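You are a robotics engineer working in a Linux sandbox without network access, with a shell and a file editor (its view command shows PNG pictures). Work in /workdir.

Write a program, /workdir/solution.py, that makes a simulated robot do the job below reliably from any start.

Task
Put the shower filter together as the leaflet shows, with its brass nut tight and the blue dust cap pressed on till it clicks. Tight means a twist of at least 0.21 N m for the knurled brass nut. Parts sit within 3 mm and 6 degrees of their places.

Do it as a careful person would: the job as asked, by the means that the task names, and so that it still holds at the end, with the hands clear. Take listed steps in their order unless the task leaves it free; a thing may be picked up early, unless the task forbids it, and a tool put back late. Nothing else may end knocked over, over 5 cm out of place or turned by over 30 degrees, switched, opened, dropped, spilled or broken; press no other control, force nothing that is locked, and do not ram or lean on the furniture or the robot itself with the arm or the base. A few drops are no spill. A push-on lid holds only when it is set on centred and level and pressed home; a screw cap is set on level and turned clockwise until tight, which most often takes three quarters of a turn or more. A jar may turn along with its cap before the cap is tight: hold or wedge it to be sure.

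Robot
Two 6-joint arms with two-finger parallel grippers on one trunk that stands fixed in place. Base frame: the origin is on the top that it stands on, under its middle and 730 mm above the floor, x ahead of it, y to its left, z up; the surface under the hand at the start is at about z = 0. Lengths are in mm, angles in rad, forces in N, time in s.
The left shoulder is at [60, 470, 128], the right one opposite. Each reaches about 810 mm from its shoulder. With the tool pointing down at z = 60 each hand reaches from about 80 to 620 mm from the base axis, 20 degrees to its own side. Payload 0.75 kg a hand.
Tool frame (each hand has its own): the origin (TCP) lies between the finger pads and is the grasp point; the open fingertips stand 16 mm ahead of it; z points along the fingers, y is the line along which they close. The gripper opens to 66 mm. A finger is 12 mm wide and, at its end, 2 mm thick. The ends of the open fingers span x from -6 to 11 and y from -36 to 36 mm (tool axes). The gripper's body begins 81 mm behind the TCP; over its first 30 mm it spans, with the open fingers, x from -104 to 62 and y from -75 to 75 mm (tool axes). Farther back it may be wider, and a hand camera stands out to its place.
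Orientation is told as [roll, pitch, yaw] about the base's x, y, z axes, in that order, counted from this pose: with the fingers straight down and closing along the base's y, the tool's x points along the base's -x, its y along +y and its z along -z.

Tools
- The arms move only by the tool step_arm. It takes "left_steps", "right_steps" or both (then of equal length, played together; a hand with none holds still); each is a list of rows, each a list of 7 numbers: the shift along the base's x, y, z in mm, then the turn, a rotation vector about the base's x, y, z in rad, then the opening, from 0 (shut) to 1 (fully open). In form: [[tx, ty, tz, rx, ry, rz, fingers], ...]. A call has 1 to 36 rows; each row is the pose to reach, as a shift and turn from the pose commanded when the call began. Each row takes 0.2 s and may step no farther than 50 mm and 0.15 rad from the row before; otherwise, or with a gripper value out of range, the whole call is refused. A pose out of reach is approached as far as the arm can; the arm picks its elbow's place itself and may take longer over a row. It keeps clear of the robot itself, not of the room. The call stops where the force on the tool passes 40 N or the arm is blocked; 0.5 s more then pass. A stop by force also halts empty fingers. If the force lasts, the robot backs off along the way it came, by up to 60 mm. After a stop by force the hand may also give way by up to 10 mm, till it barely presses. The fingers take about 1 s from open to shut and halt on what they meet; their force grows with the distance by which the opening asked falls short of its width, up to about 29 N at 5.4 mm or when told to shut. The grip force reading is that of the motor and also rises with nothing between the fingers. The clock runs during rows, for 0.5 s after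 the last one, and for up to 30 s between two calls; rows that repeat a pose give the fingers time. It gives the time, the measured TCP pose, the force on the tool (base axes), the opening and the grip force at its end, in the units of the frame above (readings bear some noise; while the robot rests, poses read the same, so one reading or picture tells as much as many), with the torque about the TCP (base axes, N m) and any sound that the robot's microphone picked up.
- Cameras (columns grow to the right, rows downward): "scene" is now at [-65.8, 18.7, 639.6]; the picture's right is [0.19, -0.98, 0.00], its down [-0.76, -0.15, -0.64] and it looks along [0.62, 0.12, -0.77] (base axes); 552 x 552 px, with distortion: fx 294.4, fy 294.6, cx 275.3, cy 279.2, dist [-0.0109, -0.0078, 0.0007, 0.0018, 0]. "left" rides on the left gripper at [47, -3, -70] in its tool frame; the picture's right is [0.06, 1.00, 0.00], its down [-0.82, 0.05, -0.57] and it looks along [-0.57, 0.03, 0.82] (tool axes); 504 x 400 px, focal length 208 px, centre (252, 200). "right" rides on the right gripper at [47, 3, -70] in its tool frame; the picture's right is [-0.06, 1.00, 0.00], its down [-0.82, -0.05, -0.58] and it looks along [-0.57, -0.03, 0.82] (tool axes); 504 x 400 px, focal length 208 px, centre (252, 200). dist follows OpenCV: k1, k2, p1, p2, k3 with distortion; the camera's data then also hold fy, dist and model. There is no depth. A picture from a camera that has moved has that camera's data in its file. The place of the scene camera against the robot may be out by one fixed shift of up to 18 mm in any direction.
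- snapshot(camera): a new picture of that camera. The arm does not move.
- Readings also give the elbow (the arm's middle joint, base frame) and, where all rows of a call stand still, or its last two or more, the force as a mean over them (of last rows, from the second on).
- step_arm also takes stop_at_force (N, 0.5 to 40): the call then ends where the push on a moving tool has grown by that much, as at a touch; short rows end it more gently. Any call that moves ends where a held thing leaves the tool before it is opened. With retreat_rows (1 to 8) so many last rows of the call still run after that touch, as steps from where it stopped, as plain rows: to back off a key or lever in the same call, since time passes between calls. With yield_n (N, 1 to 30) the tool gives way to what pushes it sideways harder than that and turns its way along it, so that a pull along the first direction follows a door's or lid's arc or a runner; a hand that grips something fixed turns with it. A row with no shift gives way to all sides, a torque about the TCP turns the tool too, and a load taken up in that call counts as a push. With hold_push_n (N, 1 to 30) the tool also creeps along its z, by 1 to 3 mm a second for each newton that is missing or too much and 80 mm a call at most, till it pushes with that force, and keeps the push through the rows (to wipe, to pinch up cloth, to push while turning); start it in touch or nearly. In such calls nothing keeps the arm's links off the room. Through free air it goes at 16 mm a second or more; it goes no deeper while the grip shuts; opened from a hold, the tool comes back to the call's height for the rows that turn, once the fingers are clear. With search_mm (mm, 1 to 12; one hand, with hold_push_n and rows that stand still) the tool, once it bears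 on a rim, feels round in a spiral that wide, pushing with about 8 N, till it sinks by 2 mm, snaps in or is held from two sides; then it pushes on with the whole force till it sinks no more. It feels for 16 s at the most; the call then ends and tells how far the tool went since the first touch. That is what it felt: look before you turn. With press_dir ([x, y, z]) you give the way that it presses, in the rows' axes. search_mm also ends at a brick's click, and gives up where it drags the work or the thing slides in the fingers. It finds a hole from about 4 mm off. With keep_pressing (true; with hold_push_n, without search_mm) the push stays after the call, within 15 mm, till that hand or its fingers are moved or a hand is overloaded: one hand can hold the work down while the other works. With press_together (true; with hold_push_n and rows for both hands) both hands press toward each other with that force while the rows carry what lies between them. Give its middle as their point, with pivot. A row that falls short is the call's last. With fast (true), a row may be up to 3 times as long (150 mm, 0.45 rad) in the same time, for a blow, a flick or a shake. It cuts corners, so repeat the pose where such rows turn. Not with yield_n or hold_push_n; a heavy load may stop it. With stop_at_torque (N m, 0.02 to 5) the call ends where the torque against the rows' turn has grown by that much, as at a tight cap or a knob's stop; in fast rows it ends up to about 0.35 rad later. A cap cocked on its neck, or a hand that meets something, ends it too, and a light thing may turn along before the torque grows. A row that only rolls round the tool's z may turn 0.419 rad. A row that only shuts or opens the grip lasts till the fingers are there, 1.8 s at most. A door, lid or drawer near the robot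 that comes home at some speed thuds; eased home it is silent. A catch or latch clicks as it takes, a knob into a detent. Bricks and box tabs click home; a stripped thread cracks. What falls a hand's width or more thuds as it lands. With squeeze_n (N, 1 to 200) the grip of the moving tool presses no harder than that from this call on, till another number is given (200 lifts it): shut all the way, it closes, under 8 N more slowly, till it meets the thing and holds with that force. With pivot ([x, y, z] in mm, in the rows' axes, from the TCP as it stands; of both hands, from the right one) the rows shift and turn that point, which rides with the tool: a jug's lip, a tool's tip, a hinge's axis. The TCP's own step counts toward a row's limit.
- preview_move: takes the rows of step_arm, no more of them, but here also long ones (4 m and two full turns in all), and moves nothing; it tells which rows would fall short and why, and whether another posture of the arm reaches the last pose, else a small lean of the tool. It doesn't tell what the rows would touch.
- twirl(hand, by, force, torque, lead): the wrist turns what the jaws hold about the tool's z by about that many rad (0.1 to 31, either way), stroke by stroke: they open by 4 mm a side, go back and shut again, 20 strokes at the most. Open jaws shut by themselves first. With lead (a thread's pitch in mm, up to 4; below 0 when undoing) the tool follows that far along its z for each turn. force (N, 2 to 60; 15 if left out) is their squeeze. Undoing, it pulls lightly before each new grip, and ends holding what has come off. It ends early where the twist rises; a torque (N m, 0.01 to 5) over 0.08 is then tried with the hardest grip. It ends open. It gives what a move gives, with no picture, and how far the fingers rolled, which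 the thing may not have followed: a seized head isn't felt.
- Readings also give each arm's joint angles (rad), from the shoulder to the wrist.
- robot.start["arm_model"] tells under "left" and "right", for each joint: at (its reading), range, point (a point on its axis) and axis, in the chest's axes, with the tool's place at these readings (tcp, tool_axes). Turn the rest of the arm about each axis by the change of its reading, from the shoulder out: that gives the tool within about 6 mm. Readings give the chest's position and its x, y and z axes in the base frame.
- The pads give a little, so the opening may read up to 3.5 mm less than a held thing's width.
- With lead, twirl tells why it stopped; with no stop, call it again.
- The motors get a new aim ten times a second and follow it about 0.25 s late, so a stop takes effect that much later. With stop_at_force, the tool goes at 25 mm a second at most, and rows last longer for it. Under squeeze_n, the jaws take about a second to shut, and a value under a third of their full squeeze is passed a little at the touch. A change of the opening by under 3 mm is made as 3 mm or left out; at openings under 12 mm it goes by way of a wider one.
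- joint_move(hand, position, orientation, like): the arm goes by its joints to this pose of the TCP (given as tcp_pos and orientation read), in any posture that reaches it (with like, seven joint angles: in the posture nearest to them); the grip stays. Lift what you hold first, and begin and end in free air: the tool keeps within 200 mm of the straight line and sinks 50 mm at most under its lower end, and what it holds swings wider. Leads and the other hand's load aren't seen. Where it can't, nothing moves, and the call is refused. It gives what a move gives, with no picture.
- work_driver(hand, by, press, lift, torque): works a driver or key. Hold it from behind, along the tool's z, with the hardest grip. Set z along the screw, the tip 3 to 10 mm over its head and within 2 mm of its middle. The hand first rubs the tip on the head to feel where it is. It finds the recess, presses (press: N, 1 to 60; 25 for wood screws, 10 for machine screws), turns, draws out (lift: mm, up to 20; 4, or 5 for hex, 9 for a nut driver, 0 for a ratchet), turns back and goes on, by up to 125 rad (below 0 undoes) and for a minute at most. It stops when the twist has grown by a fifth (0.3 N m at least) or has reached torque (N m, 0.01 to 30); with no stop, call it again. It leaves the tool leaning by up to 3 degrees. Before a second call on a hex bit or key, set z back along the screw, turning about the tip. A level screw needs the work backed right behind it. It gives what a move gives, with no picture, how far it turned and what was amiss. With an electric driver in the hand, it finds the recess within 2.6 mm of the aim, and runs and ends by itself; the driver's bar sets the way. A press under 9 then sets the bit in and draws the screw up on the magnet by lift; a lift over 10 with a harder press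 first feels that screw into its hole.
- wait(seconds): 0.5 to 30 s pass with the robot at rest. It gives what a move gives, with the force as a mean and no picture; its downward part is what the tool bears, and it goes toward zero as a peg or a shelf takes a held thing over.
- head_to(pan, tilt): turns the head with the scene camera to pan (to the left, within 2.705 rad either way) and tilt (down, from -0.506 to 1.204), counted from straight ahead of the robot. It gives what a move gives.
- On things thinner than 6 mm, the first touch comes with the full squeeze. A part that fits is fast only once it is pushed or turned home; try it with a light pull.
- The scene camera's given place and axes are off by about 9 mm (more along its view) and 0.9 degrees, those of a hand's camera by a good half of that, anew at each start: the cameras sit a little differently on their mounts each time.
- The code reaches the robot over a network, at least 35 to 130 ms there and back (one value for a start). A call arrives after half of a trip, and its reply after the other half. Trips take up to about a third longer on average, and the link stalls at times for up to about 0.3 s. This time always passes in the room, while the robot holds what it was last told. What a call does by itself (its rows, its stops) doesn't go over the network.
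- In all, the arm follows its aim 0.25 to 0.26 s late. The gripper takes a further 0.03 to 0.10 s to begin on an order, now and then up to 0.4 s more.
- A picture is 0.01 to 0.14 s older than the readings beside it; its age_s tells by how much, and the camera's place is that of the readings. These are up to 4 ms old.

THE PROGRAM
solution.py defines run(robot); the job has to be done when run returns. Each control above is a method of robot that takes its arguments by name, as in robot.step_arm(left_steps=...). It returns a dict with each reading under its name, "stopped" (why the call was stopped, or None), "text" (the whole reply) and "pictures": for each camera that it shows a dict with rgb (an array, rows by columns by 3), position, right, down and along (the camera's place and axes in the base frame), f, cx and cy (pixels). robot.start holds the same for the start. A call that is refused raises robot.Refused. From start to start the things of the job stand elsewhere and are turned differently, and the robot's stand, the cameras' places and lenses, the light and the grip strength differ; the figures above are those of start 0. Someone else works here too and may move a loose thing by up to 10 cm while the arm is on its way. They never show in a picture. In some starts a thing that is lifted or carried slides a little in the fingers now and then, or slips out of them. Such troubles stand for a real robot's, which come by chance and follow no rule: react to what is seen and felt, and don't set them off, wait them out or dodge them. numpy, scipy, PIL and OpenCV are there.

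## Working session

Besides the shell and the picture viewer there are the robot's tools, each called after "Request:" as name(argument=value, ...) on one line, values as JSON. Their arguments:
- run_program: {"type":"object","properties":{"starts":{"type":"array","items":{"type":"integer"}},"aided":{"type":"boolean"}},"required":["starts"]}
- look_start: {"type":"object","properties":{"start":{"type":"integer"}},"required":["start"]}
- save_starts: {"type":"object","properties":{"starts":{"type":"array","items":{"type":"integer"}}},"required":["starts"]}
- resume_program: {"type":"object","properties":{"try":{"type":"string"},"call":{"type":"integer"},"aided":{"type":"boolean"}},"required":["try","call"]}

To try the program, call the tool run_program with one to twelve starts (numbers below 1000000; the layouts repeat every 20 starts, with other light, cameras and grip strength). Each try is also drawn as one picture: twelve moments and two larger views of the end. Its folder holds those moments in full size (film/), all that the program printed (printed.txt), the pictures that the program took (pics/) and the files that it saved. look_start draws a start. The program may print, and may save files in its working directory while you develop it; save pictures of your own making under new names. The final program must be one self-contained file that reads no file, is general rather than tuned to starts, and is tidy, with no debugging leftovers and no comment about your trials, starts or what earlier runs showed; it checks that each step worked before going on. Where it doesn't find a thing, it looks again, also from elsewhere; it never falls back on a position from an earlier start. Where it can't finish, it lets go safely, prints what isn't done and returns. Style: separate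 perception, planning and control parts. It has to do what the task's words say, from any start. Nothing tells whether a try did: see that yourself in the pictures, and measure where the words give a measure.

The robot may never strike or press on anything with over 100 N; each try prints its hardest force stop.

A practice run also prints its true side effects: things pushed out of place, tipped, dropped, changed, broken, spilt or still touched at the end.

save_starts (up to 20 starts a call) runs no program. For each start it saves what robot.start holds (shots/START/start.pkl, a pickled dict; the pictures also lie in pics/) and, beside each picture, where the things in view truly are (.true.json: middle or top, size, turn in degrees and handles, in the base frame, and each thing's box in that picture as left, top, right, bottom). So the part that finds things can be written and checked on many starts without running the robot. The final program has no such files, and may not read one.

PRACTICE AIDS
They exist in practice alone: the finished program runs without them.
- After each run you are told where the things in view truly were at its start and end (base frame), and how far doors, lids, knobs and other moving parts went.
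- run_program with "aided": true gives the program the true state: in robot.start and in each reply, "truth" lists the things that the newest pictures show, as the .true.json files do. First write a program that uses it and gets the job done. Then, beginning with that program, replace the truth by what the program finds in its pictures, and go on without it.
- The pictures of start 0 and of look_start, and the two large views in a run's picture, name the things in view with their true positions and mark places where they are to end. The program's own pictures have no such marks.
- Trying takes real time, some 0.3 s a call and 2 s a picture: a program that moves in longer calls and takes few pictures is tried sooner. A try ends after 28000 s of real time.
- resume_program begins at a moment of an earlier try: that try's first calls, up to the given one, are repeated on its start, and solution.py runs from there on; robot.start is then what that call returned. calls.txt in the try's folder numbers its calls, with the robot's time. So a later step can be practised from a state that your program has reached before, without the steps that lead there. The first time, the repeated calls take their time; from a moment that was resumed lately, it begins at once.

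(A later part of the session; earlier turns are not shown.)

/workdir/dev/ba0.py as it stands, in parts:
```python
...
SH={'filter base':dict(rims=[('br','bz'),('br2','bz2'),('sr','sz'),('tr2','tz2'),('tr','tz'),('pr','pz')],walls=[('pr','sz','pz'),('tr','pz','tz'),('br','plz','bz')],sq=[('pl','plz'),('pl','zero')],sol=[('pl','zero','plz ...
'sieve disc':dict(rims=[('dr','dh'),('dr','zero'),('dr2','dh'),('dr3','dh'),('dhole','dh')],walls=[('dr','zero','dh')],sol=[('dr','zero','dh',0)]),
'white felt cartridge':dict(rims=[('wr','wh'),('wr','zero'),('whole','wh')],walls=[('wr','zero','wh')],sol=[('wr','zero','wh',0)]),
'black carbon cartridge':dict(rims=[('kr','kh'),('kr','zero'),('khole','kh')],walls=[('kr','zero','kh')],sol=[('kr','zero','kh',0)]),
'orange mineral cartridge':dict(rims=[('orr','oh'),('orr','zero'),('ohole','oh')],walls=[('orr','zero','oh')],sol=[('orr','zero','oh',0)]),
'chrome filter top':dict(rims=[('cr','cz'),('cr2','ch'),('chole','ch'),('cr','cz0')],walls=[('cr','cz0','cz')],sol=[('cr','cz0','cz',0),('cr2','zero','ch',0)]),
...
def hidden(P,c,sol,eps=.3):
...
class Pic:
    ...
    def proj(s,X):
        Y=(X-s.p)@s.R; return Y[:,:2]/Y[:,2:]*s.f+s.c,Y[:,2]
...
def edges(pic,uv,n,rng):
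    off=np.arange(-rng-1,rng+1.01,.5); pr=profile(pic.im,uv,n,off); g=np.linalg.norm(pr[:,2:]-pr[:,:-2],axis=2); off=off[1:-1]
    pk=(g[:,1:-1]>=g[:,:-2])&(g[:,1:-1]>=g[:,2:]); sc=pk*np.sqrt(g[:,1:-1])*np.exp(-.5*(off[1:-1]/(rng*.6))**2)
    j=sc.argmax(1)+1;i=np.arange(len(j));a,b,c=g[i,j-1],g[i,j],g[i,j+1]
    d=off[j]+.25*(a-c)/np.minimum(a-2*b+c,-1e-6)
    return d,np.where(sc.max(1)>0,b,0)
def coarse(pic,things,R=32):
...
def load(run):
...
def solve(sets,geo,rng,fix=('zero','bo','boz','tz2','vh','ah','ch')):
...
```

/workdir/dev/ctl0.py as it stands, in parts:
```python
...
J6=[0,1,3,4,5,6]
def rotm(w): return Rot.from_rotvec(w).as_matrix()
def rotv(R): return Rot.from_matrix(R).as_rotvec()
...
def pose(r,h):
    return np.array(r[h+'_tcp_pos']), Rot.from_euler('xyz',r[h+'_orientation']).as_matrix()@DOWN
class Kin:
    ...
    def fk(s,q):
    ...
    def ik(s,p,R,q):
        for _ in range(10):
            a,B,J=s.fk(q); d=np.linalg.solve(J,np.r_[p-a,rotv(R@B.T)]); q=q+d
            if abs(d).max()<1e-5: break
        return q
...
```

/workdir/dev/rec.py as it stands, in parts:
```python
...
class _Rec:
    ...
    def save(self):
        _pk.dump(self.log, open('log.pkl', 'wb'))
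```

```bash
cd /workdir; cat > /tmp/an.py <<'E'
import sys; sys.path.insert(0,'/workdir/dev')
from ba0 import *
from scipy.optimize import least_squares
np.set_printoptions(precision=1)
G,D=pickle.load(open('/tmp/ba.pkl','rb'))
for S,things,pics in D:
  for h in('left','right'):
    K=Kin(S,h); data=[]
    for p in pics:
        if p.h!=h or p.n<120: continue
        tp,tR=pose(p.r,h); q=K.ik(tp,tR,np.array(p.r[h+'_joint angles'])[J6]); a,B,J=K.fk(q)
        C=np.linalg.inv(p.H+np.diag(1/np.array([15,15,15,.08,.08,.08])**2))+np.diag([.15,.15,.15,.0005,.0005,.0005])**2
        data.append((q,np.linalg.cholesky(np.linalg.inv(C)).T,p,B.T@(p.p0-a),B.T@p.R0,a,B))
    def fit(name,n,model,show=False):
        def err(x):
            out=[]
            for q,W,p,mp,mR,a0,B0 in data:
                a,B=model(q,x[6:],a0,B0); R=B@mR; c=a+B@mp+R@x[:3]; R=R@rotm(x[3:6]/1000)
                out.append(np.r_[p.p-c,rotv(p.R@R.T)])
            return np.array(out)
        f=lambda x:np.r_[np.concatenate([d[1]@e for d,e in zip(data,err(x))]),x[:6]/10,x[6:]/60]
        x=least_squares(f,np.zeros(6+n),loss='soft_l1',f_scale=3).x; res=err(x); chi=np.array([np.linalg.norm(d[1]@r) for d,r in zip(data,res)])
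        print(h,name,'chi',np.median(chi).round(1),'med|res|',np.median(abs(res),0)*[1,1,1,1e3,1e3,1e3],'\n    ',x[:6],x[6:12],x[12:18],x[18:])
        if show:
            for d,r,c in zip(data,res,chi): print((d[0]*57.3).round(),r*[1,1,1,1e3,1e3,1e3],(np.linalg.solve(K.fk(d[0])[2],r)*1000).round(),c.round(1))
    fit('off',6,lambda q,x,a,B:K.fk(q+x/1000)[:2],show=h=='left' and S is D[1][0])
    fit('sep',12,lambda q,x,a,B:(K.fk(q+x[:6]/1000)[0],K.fk(q+x[6:]/1000)[1]))
    def m(q,x,a,B):
        a,B,_=K.fk(q+x[:6]/1000); s=K.pt[1]; R=rotm(x[9:12]/1000); return s+R@(a-s)+x[6:9]/6,R@B
    fit('off+base',12,m)
    fit('off+cyc',18,lambda q,x,a,B:K.fk(q+(x[:6]+x[6:12]*np.sin(q)+x[12:]*np.cos(q))/1000)[:2])
E
python3 /tmp/an.py
```

```text
left off chi 3.3 med|res| [0.3 0.3 0.4 1.3 1.4 1.1] 
     [  1.7 -10.5   8.7   0.6  -1.7   1. ] [  4.   -4.4  -0.5 -11.1  -7.1   1. ] [] []
left sep chi 2.7 med|res| [0.4 0.3 0.4 1.1 1.7 1. ] 
     [  1.6 -10.5   8.7   0.5  -0.9   0.7] [ 3.1 -3.9 -1.4 -9.1 -6.   0.3] [  6.1  -2.1  -1.7 -11.4  -8.2   2.3] []
left off+base chi 3.1 med|res| [0.4 0.3 0.3 1.1 1.3 1.1] 
     [  1.7 -10.6   8.5  -0.1  -0.9   0.1] [  1.8  -5.7  -0.2 -11.4  -7.5  -0.7] [-1.5 -1.   1.4  1.4  1.5 -1.8] []
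left off+cyc chi 2.9 med|res| [0.3 0.3 0.3 1.3 1.4 0.8] 
     [  1.7 -10.2   8.5   0.7  -1.4   0.6] [  1.9  -3.8   0.  -19.1  -7.9   0.1] [ 2.1  1.4  0.4  0.8 -0.1  0.9] [ 0.7 -0.5 -1.5  8.2 -2.1  0.2]
right off chi 5.5 med|res| [1.1 0.7 0.7 1.5 3.6 0.9] 
     [  4.7  -1.3 -11.5   8.6  -2.2  -5.1] [ 12.2   6.9  -5.8 -49.9   0.6 -45.8] [] []
right sep chi 4.8 med|res| [0.9 0.5 0.6 1.2 2.2 0.4] 
     [  4.4  -2.1 -11.4   6.9  -1.9  -3.7] [ 10.1   6.2  -6.9 -42.7  -0.2   0.3] [ 12.5   2.5   2.5 -52.2  -2.2 -46.1] []
right off+base chi 2.0 med|res| [0.2 0.2 0.4 0.9 0.8 0.3] 
     [  4.1  -2.5 -12.1   5.1  -2.2  -3.5] [  6.6  -2.5   3.  -51.2  -1.8 -45.8] [ 3.2 16.8  9.5 -5.5 -0.1  6.5] []
right off+cyc chi 3.8 med|res| [1.1 0.4 0.6 1.2 4.4 1.4] 
     [  4.4  -1.2 -12.6   8.1  -2.   -4.2] [ 13.   20.2 -13.1 -57.1  -3.8 -43.5] [-1.1  1.2  5.4  4.5  3.3 -0.9] [ 3.9 -9.5 -5.   5.9 -1.5 -1. ]
left off chi 9.8 med|res| [1.2 1.  0.4 1.9 3.3 0.7] 
     [ 5.9  1.8  1.6 -5.1  6.2 -6.6] [-24.5  -1.7   0.7  57.8  16.   39. ] [] []
[ 50.   7.  70.   0. 103.  50.] [ 1.   0.5  0.2  0.6  3.9 -0.7] [-4.  3. -5.  3.  5. -4.] 4.4
[ 35. -28. 105.   0. 102.  35.] [-1.8 -6.  -2.4 18.8 -6.4  0.6] [ 47.   8.   2. -19.  -5.  44.] 22.3
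[ 35. -28. 105.   0. 102.  35.] [ 1.4 -0.2  0.4  1.4  3.1 -0. ] [-4.  6. -6.  1.  3. -4.] 3.1
[ 35. -28. 105.   0. 102.  35.] [ 0.8 -0.4  0.4  1.8  1.5  0.1] [-0.  4. -4. -1.  2. -0.] 2.5
[ 35. -28. 105.   0. 102.  35.] [ 0.4 -0.8  0.6  3.   0.8  0.1] [ 4.  5. -5. -2.  3.  4.] 2.7
[ 35. -28. 105.   0. 102.  35.] [ 0.3 -6.4  0.1 18.5  0.6 -0.1] [ 39.  20. -14. -15.   5.  35.] 15.7
[ 76.  20.  71. -22.  78.  64.] [ 0.3  1.5  0.  -2.   3.6 -0.6] [-3. -6.  9.  4. -5. -2.] 10.8
[70.  8. 89. -4. 50.  8.] [-0.5  1.4 -0.1 -1.7  2.4 -0.7] [-1. -5.  7.  5. -3. -3.] 8.3
[ 73.  20.  69. -16.  73.  42.] [-0.3  1.6  0.3 -1.8  2.7 -0.3] [-2. -7.  9.  3. -4. -1.] 10.1
[ 63.  22.  66.  18.  73. -44.] [-0.8  2.8  0.4 -2.9  0.9 -1.1] [ -2. -13.  20.   4.  -8.  -6.] 17.1
[ 67.  39.  34.   1. 107. -42.] [-1.2  3.3 -0.1 -1.6 -0.2 -0.9] [ -1. -31.  57.   0. -27.  -2.] 19.9
[72. 30. 48. -9. 90. 36.] [-0.6  1.6  0.3  0.2  3.1 -0.8] [-1. -7. 11.  3. -2. -1.] 11.5
[69.  7. 90. -0. 64.  0.] [-0.8  2.1  0.1 -0.3  1.1 -0.1] [-1. -7.  9.  1. -2. -1.] 10.2
[ 68.   3. 107.   1.  30.  -1.] [-0.3  0.9 -1.3 -3.8  0.9  0.5] [ -1.  -2.   9.   4. -10.  -2.] 8.3
[ 69.   5. 115.   1.  20.  -0.] [ 0.4 -0.3 -0.3  0.3  4.7  0.4] [ -2.   2.  -3.  13.   3. -11.] 6.6
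[ 32.  -6. 106.  -5.  78.  68.] [ 4.4  0.6  0.7 -4.6  8.   1.7] [-14.  13. -17.   9.   7. -14.] 10.9
[41.  4. 87. 12. 84. 51.] [ 1.  -0.1  0.6 -0.4  3.5 -1.3] [-3.  4. -7.  3.  6. -3.] 4.1
[ 42.  19.  78.   6. 100.  78.] [ 2.9 -3.2 -0.2  4.3  3.1  7.6] [  0.  19. -26.   2.  12.   9.] 9.4
[54.  4. 98. -4. 90. 57.] [ 2.1  0.5  1.1 -2.   7.8  0.9] [ -9.   4.  -9.   5.   7. -10.] 4.3
[ 49. -15. 111.  16.  73.  76.] [ 2.2  0.5  0.4 -2.4  5.7 -2.7] [-12.   5.  -5.   8.   6. -14.] 7.7
[ 34. -40. 133. -18.  69.  33.] [ 2.7  1.1 -0.1 -5.8  1.8  3.2] [-21.   6.  -3.  11.  -9. -18.] 10.2
[ 28. -12. 106. -17.  81.  37.] [ 6.5  0.4  1.2 -1.9 15.   4. ] [-17.  26. -32.  11.  14. -19.] 12.0
[ 50. -43. 138. -18.  76.  85.] [ 3.5  2.3  0.8 -8.6  6.1  0.9] [-43.  -0.  -4.  16. -12. -43.] 12.8
[ 23. -41. 139.  17.  62. -20.] [ 2.6  0.2  1.4 -0.2  5.7 -0.1] [-11.  12. -12.   6.   8. -11.] 9.5
[60.  5. 88. -4. 93. 20.] [1.2 0.3 0.6 2.9 5.3 0.1] [-5.  5. -8.  3.  8. -5.] 6.4
[ 32. -31. 122. -11.  84.  62.] [ 3.1  1.9  0.2 -6.6  3.8  0.8] [-24.   6.  -5.  10.  -5. -23.] 10.2
[-16. -40. 137.  24.  89. -78.] [2.4 1.6 1.4 1.5 1.6 0.5] [ -3.  11. -11.  -2.   2.  -2.] 15.0
[ 29. -16. 119.  -5.  68. -10.] [ 2.9  0.7  0.2 -0.9  5.2  1.1] [-10.  10. -10.   5.   4. -10.] 9.1
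left sep chi 7.7 med|res| [1.2 0.8 0.4 1.6 1.8 0.8] 
     [ 4.5  1.2  1.5 -4.3  7.6 -3.6] [-24.7  -1.1  -1.2  49.4  20.3   0.1] [-18.9  -1.9  -2.   59.8  16.9  46.1] []
left off+base chi 3.4 med|res| [0.4 0.5 0.3 1.6 1.1 0.9] 
     [ 4.9  0.6  2.2 -3.9  5.  -0.1] [-9.9 -2.6 -4.1 60.7 19.7 49.5] [18.2 19.5 -2.7  0.2  0.3 10. ] []
left off+cyc chi 6.7 med|res| [0.9 0.6 0.7 2.5 3.1 1. ] 
     [ 6.   0.8  2.  -6.1  4.2 -4.4] [-25.6  -4.1   0.9  52.5  30.8  38.5] [  1.7 -13.3  -1.8  -0.1 -13.    0.1] [-3.5  2.7 11.4  5.8  1.7  2.4]
right off chi 3.9 med|res| [0.5 0.5 0.5 1.2 1.5 1.3] 
     [ 0.4  3.2 -2.4 -1.8 -0.7 -0.1] [ -2.5   2.7  -0.5  -0.3   6.7 -24.4] [] []
right sep chi 3.7 med|res| [0.5 0.4 0.4 1.4 1.3 1. ] 
     [ 0.4  3.3 -2.5 -1.6 -0.4 -1.2] [-0.8  2.8 -0.4 -4.7  6.6  0.4] [ -3.3   0.7   0.5   0.7   7.7 -24.3] []
right off+base chi 3.6 med|res| [0.5 0.4 0.4 1.2 1.3 1.1] 
     [ 0.4  2.9 -2.1 -1.4 -1.1 -0.6] [ -0.    5.4  -0.1  -0.    7.1 -22.1] [ 6.8 -2.6  0.9  3.3 -2.1 -0.1] []
right off+cyc chi 3.7 med|res| [0.5 0.4 0.5 1.5 1.4 1.4] 
     [ 0.4  2.9 -2.1 -1.6 -0.5 -0.6] [  0.9   9.2  -5.    2.5   8.7 -24.2] [-1.9  1.2  3.5  0.9 -0.8 -0.2] [-4.5 -7.1 -0.8 -2.5  1.  -0.5]
```

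```bash
cd /workdir
python3 - <<'E'
from PIL import Image
import numpy as np,glob
fs=sorted(glob.glob('/workdir/runs/005_start3/pics/*right.png'))
ims=[np.array(Image.open(f).convert('RGB')) for f in (fs[1],fs[3],fs[5],fs[7])]
ims=[(np.clip(i/130.,0,1)**.8*255).astype(np.uint8) for i in ims]
Image.fromarray(np.vstack([np.hstack(ims[:2]),np.hstack(ims[2:])])).resize((1612,1280),Image.LANCZOS).save('/tmp/a.png')
E
```

```text
(no output)
```

View /tmp/a.png

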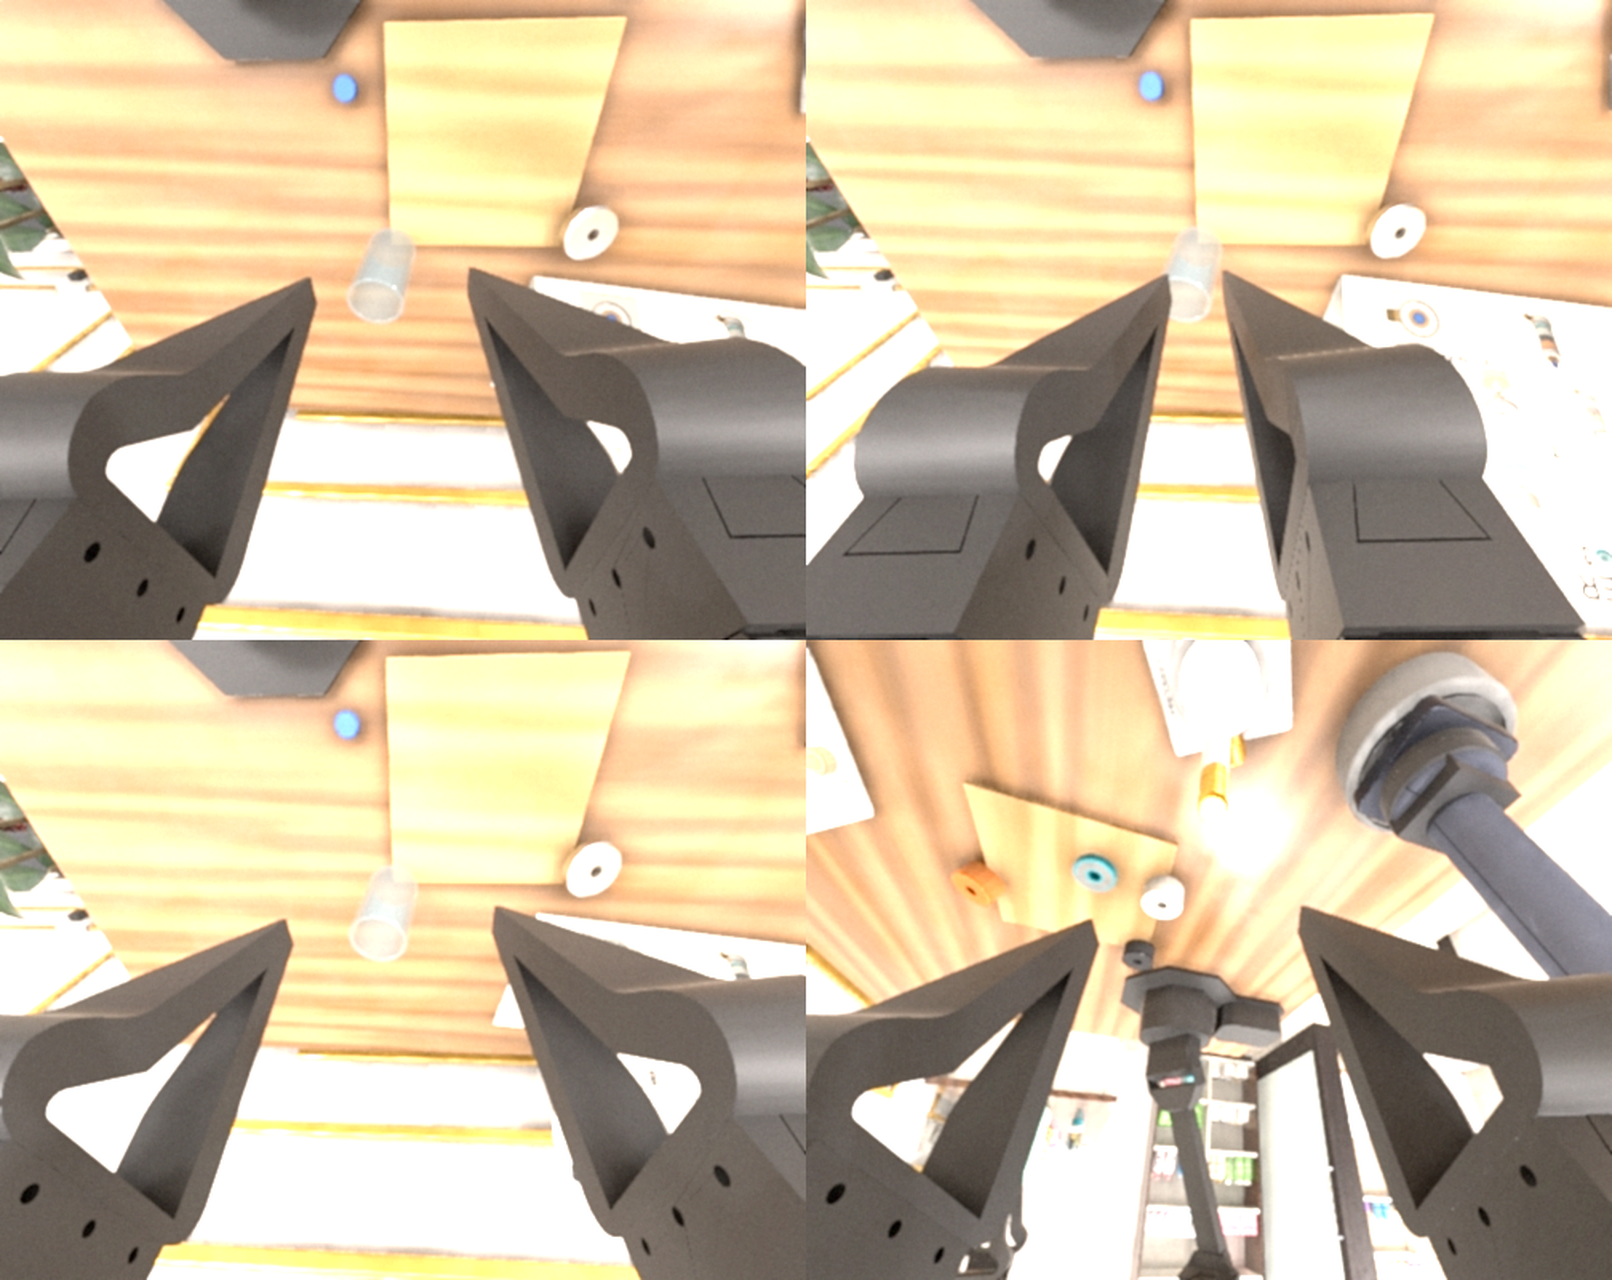

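```bash
cd /workdir; cat > dev/finger.py <<'E'
import sys; sys.path.insert(0,'/workdir/dev')
from ba0 import *
from scipy.optimize import least_squares
np.set_printoptions(precision=2)
G,D=pickle.load(open('/tmp/ba.pkl','rb'))
MO=[[1.7,-10.6,8.5,-0.1,-0.9,0.1],[4.1,-2.5,-12.1,5.1,-2.2,-3.5],[4.9,0.6,2.2,-3.9,5.,-0.1],[0.4,2.9,-2.1,-1.4,-1.1,-0.6]]
V=[];k=0
for S,things,pics in D:
  for h in('left','right'):
    ps=[p for p in pics if p.h==h][1:9]; x=np.array(MO[k])
    for p in ps:
        a,B=pose(p.r,h); R=B.T@p.R0; p.p=B.T@(p.p0-a)+R@x[:3]; p.R=R@rotm(x[3:]/1000); p.gap=p.r[h+'_finger_gap']; p.k=k
        p.im=cv2.GaussianBlur(p.rgb.astype(np.float32),(0,0),.6); V.append(p)
    print([p.gap for p in ps],ps[0].p); k+=1
p=V[8+4]
def bp(u,v,ax,val):
    d=p.R@np.r_[(np.array([u,v])-p.c)/p.f,1]; X=p.p+d*(val-p.p[ax])/d[ax]; return np.array([X[0],-X[1]-33,X[2]])
Ls=np.array([[bp(178,175.6,1,-34),bp(182.5,189,1,-33)],[bp(182.5,189,1,-33),bp(135,325,1,-33)],[bp(178,175.6,1,-34),bp(80,221,2,-25)]])
print(Ls)
def pts(Ls,p,s,m):
    t=[np.linspace(.2,.8,5),np.linspace(.05,.95,16),np.linspace(.06,.85,14)]
    X=np.concatenate([L[0]+tt[:,None]*(L[1]-L[0]) for L,tt in zip(Ls,t)]);T=np.concatenate([np.tile(L[1]-L[0],(len(tt),1)) for L,tt in zip(Ls,t)])
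    X=(X+[0,p.gap/2,0])*[1,s,1]-m;T=T*[1,s,1]
    uv=p.proj(X)[0];d=p.proj(X+T*.001)[0]-uv;d/=np.linalg.norm(d,axis=1)[:,None]
    return uv,np.c_[-d[:,1],d[:,0]]
M=np.zeros((4,3))
for it,rng in enumerate((8,8,6,6,4,4,3,3,2,2)):
    obs=[]
    for p in V:
        if p.gap<10 or (it<2 and p.k!=1): continue
        for s in(1,-1):
            uv,n=pts(Ls,p,s,M[p.k]);d,st=edges(p,uv,n,rng);obs.append((p,s,uv+n*d[:,None],n,np.clip(st/12,0,1)*(uv>4).all(1)*(uv<[500,396]).all(1)))
    L0=Ls.copy()
    def f(x):
        L=x[:18].reshape(3,2,3);m=x[18:].reshape(4,3)
        return np.concatenate([((pts(L,p,s,m[p.k])[0]-u)*n).sum(1)*w for p,s,u,n,w in obs]+[(L-L0).ravel()*.1,m.ravel()*1.])
    r=least_squares(f,np.r_[Ls.ravel(),M.ravel()],loss='cauchy',f_scale=rng*.15);Ls=r.x[:18].reshape(3,2,3);M=r.x[18:].reshape(4,3)
print(Ls,M,np.median(abs(r.fun)),np.percentile(abs(r.fun),90))
for g in (66,49,33,16):
  print(g,np.median([f(r.x)[i*35:(i+1)*35] for i,o in enumerate(obs) if abs(o[0].gap-g)<3],0).round(1))
# carve
gx,gy,gz=np.meshgrid(np.arange(-40,41,1.),np.arange(0,50,1.),np.arange(-70,25,1.),indexing='ij');X=np.c_[gx.ravel(),gy.ravel(),gz.ravel()];free=np.zeros(len(X),int)
for p in V:
    bright=cv2.erode((p.rgb.max(2)>105).astype(np.uint8),np.ones((3,3)))
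    for s in(1,-1):
        uv,z=p.proj((X+[0,p.gap/2,0])*[1,s,1]-M[p.k]);ok=(z>3)&(uv>0).all(1)&(uv<[503,399]).all(1);u=np.round(uv[ok]).astype(int);free[ok]+=bright[u[:,1],u[:,0]]
O=X[free<2]
for z in range(20,-70,-6):
    Q=O[O[:,2]==z]
    if len(Q): print(z,[(y,int(Q[Q[:,1]==y,0].min()),int(Q[Q[:,1]==y,0].max())) for y in(0,3,6,10,15,20,30,40) if (Q[:,1]==y).any()])
E
python3 dev/finger.py
```

```text
[49.9, 33.1, 17.2, 0.0, 65.5, 65.5, 65.5, 65.5] [ 51.9   -1.37 -56.94]
[49.9, 33.1, 17.2, 0.0, 65.9, 65.9, 65.9, 65.9] [ 55.99   7.46 -79.24]
[50.1, 33.0, 17.1, 0.0, 66.0, 66.0, 66.0, 66.0] [ 46.16   2.05 -68.4 ]
[50.1, 33.0, 17.1, 0.0, 66.0, 66.0, 66.0, 66.0] [ 46.15   3.27 -73.98]
[[[  6.6    1.    17.44]
  [ -0.7    0.    15.84]]

 [[ -0.7    0.    15.84]
  [-11.2    0.   -47.8 ]]

 [[  6.6    1.    17.44]
  [ 13.14  20.51 -25.  ]]]
[[[  7.87  -0.21  14.81]
  [ -0.62  -0.22  14.88]]

 [[  0.59  -0.37  17.47]
  [-23.22   6.35 -46.36]]

 [[ 10.95   7.56   5.14]
  [ 18.19  23.98 -31.36]]] [[-0.05 -0.19 -0.82]
 [ 0.75 -0.32  0.11]
 [-0.21  0.15 -0.26]
 [ 0.92  0.08  0.35]] 0.3042986438478358 1.1985025377823018
66 [-0.5 -0.4 -0.3 -0.3 -0.4 -0.2 -0.3 -0.2 -0.1 -0.2 -0.1 -0.2 -0.2 -0.1 -0.2 -0.2 -0.1 -0.  -0.   0.  -0.   0.1  0.   0.   0.   0.1 -0.   0.   0.1  0.1 -0.  -0.   0.1  0.   0.1]
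49 [ 0.   0.1  0.1  0.1  0.1  0.1  0.1  0.1  0.1  0.   0.1  0.1 -0.   0.1  0.2  0.2  0.2  0.2  0.2  0.2  0.1  0.2  0.2  0.2  0.2  0.2  0.3  0.3  0.3  0.4  0.4  0.3  0.5  0.4  0.5]
33 [-0.1 -0.   0.1  0.   0.1  0.  -0.   0.1  0.   0.1  0.1  0.   0.1  0.1  0.   0.   0.1  0.1  0.1  0.1 -0.  -0.  -0.   0.   0.   0.1  0.1  0.1  0.1  0.1  0.1  0.1  0.1  0.1  0.1]
16 [ 0.1  0.1  0.1  0.2  0.3  0.1  0.1  0.1  0.3  0.2  0.3  0.2  0.2  0.3  0.3  0.3  0.3  0.4  0.4  0.4  0.2  0.2  0.1  0.  -0.   0.   0.   0.1  0.1  0.1  0.1  0.2  0.4 -0.1 -0.1]
20 [(3, -5, 5), (6, -11, 3), (10, -18, 0), (15, -26, -5), (20, -36, -9), (30, -40, -16), (40, -40, -24)]
14 [(0, -1, 9), (3, -6, 9), (6, -12, 6), (10, -19, 2), (15, -27, -2), (20, -37, -5), (30, -40, -13), (40, -40, -22)]
8 [(0, -1, 12), (3, -7, 11), (6, -13, 9), (10, -20, 6), (15, -29, 2), (20, -38, -2), (30, -40, -10), (40, -40, -17)]
2 [(0, -1, 14), (3, -8, 13), (6, -14, 12), (10, -21, 9), (15, -30, 5), (20, -39, 1), (30, -40, -7), (40, -40, -14)]
-4 [(0, 0, 15), (3, -9, 15), (6, -15, 14), (10, -22, 13), (15, -31, 9), (20, -40, 5), (30, -40, -4), (40, -40, -7)]
-10 [(0, 3, 17), (3, -10, 17), (6, -16, 16), (10, -23, 15), (15, -32, 12), (20, -40, 8), (30, -40, 0), (40, -40, -4)]
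-16 [(0, 4, 19), (3, -11, 19), (6, -17, 18), (10, -24, 17), (15, -34, 15), (20, -40, 11), (30, -40, 2), (40, -40, -2)]
-22 [(0, 5, 21), (3, -12, 21), (6, -18, 19), (10, -25, 18), (15, -34, 17), (20, -40, 14), (30, -40, 8), (40, -40, -1)]
-28 [(0, 12, 23), (3, -10, 22), (6, -19, 21), (10, -26, 20), (15, -35, 19), (20, -40, 17), (30, -40, 13), (40, -40, 3)]
-34 [(0, 17, 25), (3, -5, 24), (6, -20, 23), (10, -27, 22), (15, -36, 21), (20, -40, 19), (30, -40, 14), (40, -40, 8)]
-40 [(0, 23, 27), (3, 2, 26), (6, -21, 25), (10, -28, 24), (15, -38, 23), (20, -40, 22), (30, -40, 19), (40, -40, 12)]
-46 [(0, 27, 28), (3, 16, 28), (6, -22, 27), (10, -29, 27), (15, -38, 27), (20, -40, 27), (30, -40, 23), (40, -40, 9)]
-52 [(0, 31, 33), (3, 22, 31), (6, -20, 31), (10, -30, 31), (15, -37, 32), (20, -40, 31), (30, -40, 22), (40, -40, 40)]
-58 [(0, 29, 37), (3, 29, 36), (6, -17, 36), (10, -22, 36), (15, -29, 35), (20, -37, 31), (30, -40, 40), (40, -40, 40)]
-64 [(0, -40, 40), (3, -40, 40), (6, -40, 40), (10, -40, 38), (15, -40, 31), (20, -40, 25), (30, -40, 40), (40, -40, 40)]
```

```bash
cd /workdir
cat > dev/coldata.py <<'E'
import sys; sys.path.insert(0,'/workdir/dev')
import ba0
from ba0 import *
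import json
G.update(pickle.load(open('/tmp/ba.pkl','rb'))[0])
out=[]
def things_of(tr):
    things=[]
    for t in tr:
        if t['name'] not in SH: continue
        R=rotm([0,0,np.radians(t['yaw'])]); p=np.array(t['centre'])-[0,0,t['size'][2]/2]
        if t['name']=='filter base': p=p-R@[3,0,0]
        things.append(dict(name=t['name'],p=p,p0=p.copy(),R=R,skip=t['tilt']!=0))
    return things
def label(pic,things,tag):
    v,u=np.mgrid[:400,:504]; d=np.dstack([(u-pic.c[0])/pic.f,(v-pic.c[1])/pic.f,np.ones(u.shape)]).reshape(-1,3)@pic.R.T
    t=-pic.p[2]/np.minimum(d[:,2],-1e-3); X=pic.p+d*t[:,None]
    table=((X[:,0]>70)&(X[:,0]<tag)&(abs(X[:,1])<520)&~((X[:,0]<210)&(abs(X[:,1])>330))&~((X[:,0]<130)&(abs(X[:,1])<100))).reshape(400,504)&~pic.mask
    M={}
    for o in things:
        M[o['name']]=hidden((X-o['p'])@o['R'],(pic.p-o['p'])@o['R'],[(G[a],G[b],G[c_],q) for a,b,c_,q in SH[o['name']]['sol']],0).reshape(400,504)
    res={};k=lambda n:np.ones((n,n),np.uint8)
    dil={n:cv2.dilate(m.astype(np.uint8),k(9))>0 for n,m in M.items()}
    for o in things:
        n=o['name']
        if o['skip']: continue
        m=(cv2.erode(M[n].astype(np.uint8),k(3))>0)&~pic.mask
        if 'black' in n: m=(cv2.erode(M[n].astype(np.uint8),k(3))>0)&(v<140)
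        for n2 in M:
            if n2!=n and 'board' not in n2: m&=~dil[n2]
        res[n]=pic.rgb[m]
    for n in M: table&=~dil[n]
    res['table']=pic.rgb[table]
    return res
for i in range(20):
    S=pickle.load(open(f'/workdir/shots/{i}/start.pkl','rb')); tr=json.load(open(f'/workdir/shots/{i}/pics/000_scene.true.json'))['things']
    things=things_of(tr); lx=[t for t in tr if 'leaflet' in t['name']][0]['centre'][0]-125
    for h in('left','right'):
        pic=Pic(S['pictures'][h]); coarse(pic,things)
        for rng in(4,3,2): solve([(things,[pic])],0,rng)
        if pic.n>80 and pic.frac>.6: out.append((f'{i}{h}',label(pic,things,lx)))
G2,D=pickle.load(open('/tmp/ba.pkl','rb'))
for (S,things,pics),lx in zip(D,(370,480)):
    for p in pics[::2]:
        if p.n>80: out.append((f'{lx}{p.h}',label(p,things,lx)))
print(len(out)); pickle.dump(out,open('/tmp/col.pkl','wb'))
E
python3 dev/coldata.py; cat > /tmp/an.py <<'E'
import pickle,numpy as np,cv2,collections
np.set_printoptions(precision=2,suppress=True)
D=pickle.load(open('/tmp/col.pkl','rb'))
ref=collections.defaultdict(list)
for k,d in D:
    if len(d['table'])>2000: ref[k].append(np.median(d['table'],0))
print(np.array([np.median(v,0) for v in ref.values()]).T)
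F=collections.defaultdict(list);rng=np.random.default_rng(0)
for k,d in D:
    if k not in ref: continue
    r=np.log(np.median(ref[k],0)+6)
    for n,px in d.items():
        if len(px)<10: continue
        l=np.log(px[rng.integers(len(px),size=300)]+6.)-r; F['board' if 'board' in n else n].append(np.c_[l.mean(1),l[:,0]-l[:,1],l[:,1]-l[:,2]])
col={'table':(140,90,60),'board':(200,170,90),'filter base':(150,150,150),'sieve disc':(0,200,200),'white felt cartridge':(255,255,255),'black carbon cartridge':(90,0,140),'orange mineral cartridge':(255,100,0),'chrome filter top':(255,0,255),'knurled brass nut':(255,255,0),'blue dust cap':(0,60,255),'clear filter sleeve':(0,255,0)}
im=np.zeros((800,1600,3),np.uint8)
for n,c in col.items():
    X=np.concatenate(F[n]); print(n,len(F[n]),np.percentile(X,[5,50,95],axis=0).T.tolist().__repr__()[:0],*np.percentile(X,[5,50,95],axis=0).T)
    X=X[rng.integers(len(X),size=3000)]
    im[np.clip(400-X[:,2]*300,0,799).astype(int),np.clip(550+X[:,1]*330,0,799).astype(int)]=c
    im[np.clip(250-X[:,0]*250,0,799).astype(int),np.clip(1250+(X[:,1]+X[:,2])*200,800,1599).astype(int)]=c
cv2.imwrite('/tmp/a.png',cv2.dilate(im,np.ones((2,2)))[...,::-1])
E
python3 /tmp/an.py; python3 - <<'E'
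import sys; sys.path.insert(0,'/workdir/dev')
from ctl0 import *
import pickle
L=pickle.load(open('/workdir/runs/005_start3/log.pkl','rb'));o=[]
for n,kw,r in L:
    if r and 'left_tcp_pos' in r: last=r
    if r and 'left' in r['pictures']:
        p=r['pictures']['left'];a,B=pose(last,'left');o.append(np.r_[B.T@(p['position']-a),B.T@p['along']*1000,p['age_s']])
print(o[0],np.mean(o,0),np.std(o,0))
E
```

```text
87
[[121.  118.  121.  125.   88.  106.  111.  109.  113.  131.  114.  123.
  113.  127.  126.  125.  134.  110.  119.  135.  126.5 131.  133.  126.
  113.  141.  126.  161.  125.  147.  114.  120.  120.  134.  147.  146.
  142.  141. ]
 [ 92.   90.   89.   97.   76.   85.   81.   79.   85.  103.   83.   92.
   81.   89.   92.   91.  101.   85.   90.   94.   91.  100.  100.   92.
   83.  105.   89.  119.   89.  109.   79.   82.   83.  100.  111.  108.
  105.  104. ]
 [ 68.   68.   62.   65.   61.   66.   58.   56.   63.   80.   57.   66.
   56.   59.   64.   64.   69.   64.   66.   66.   64.   72.   72.   65.
   58.   76.   63.   86.   62.   79.   55.   56.   59.   73.   82.   75.
   76.   72.5]]
table 87  [-0.24  0.    0.22] [-0.06 -0.    0.04] [-0.1   0.    0.07]
board 133  [-0.57  0.15  0.34] [-0.09 -0.05  0.01] [0.02 0.08 0.15]
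filter base 77  [-0.43  0.37  0.66] [-0.27 -0.25  0.  ] [-0.29 -0.26  0.44]
sieve disc 39  [-0.97  0.07  0.44] [-1.27 -0.49 -0.25] [-0.37 -0.31 -0.24]
white felt cartridge 24  [-0.41  0.61  0.76] [-0.26 -0.23 -0.16] [-0.27 -0.24 -0.14]
black carbon cartridge 25  [-1.87 -0.71 -0.53] [-0.29 -0.25 -0.14] [-0.34 -0.3  -0.18]
orange mineral cartridge 17  [-0.91  0.05  0.15] [0.2  0.25 0.37] [0.22 0.35 0.53]
chrome filter top 33  [-0.39  0.37  0.63] [-0.26 -0.24 -0.04] [-0.29 -0.26  0.03]
knurled brass nut 46  [-1.66 -0.14  0.48] [-0.16 -0.    0.33] [0.08 0.49 1.5 ]
blue dust cap 25  [-0.9  -0.03  0.15] [-0.72 -0.63 -0.39] [-0.78 -0.71 -0.58]
clear filter sleeve 24  [-0.11  0.06  0.22] [-0.34 -0.23 -0.11] [-0.3  -0.19 -0.02]
[  48.12   -3.1   -69.8  -573.89   37.55  818.08    0.04] [  47.6    -3.11  -69.91 -573.08   35.17  818.74    0.04] [0.41 0.31 0.17 0.66 1.06 0.49 0.01]
```

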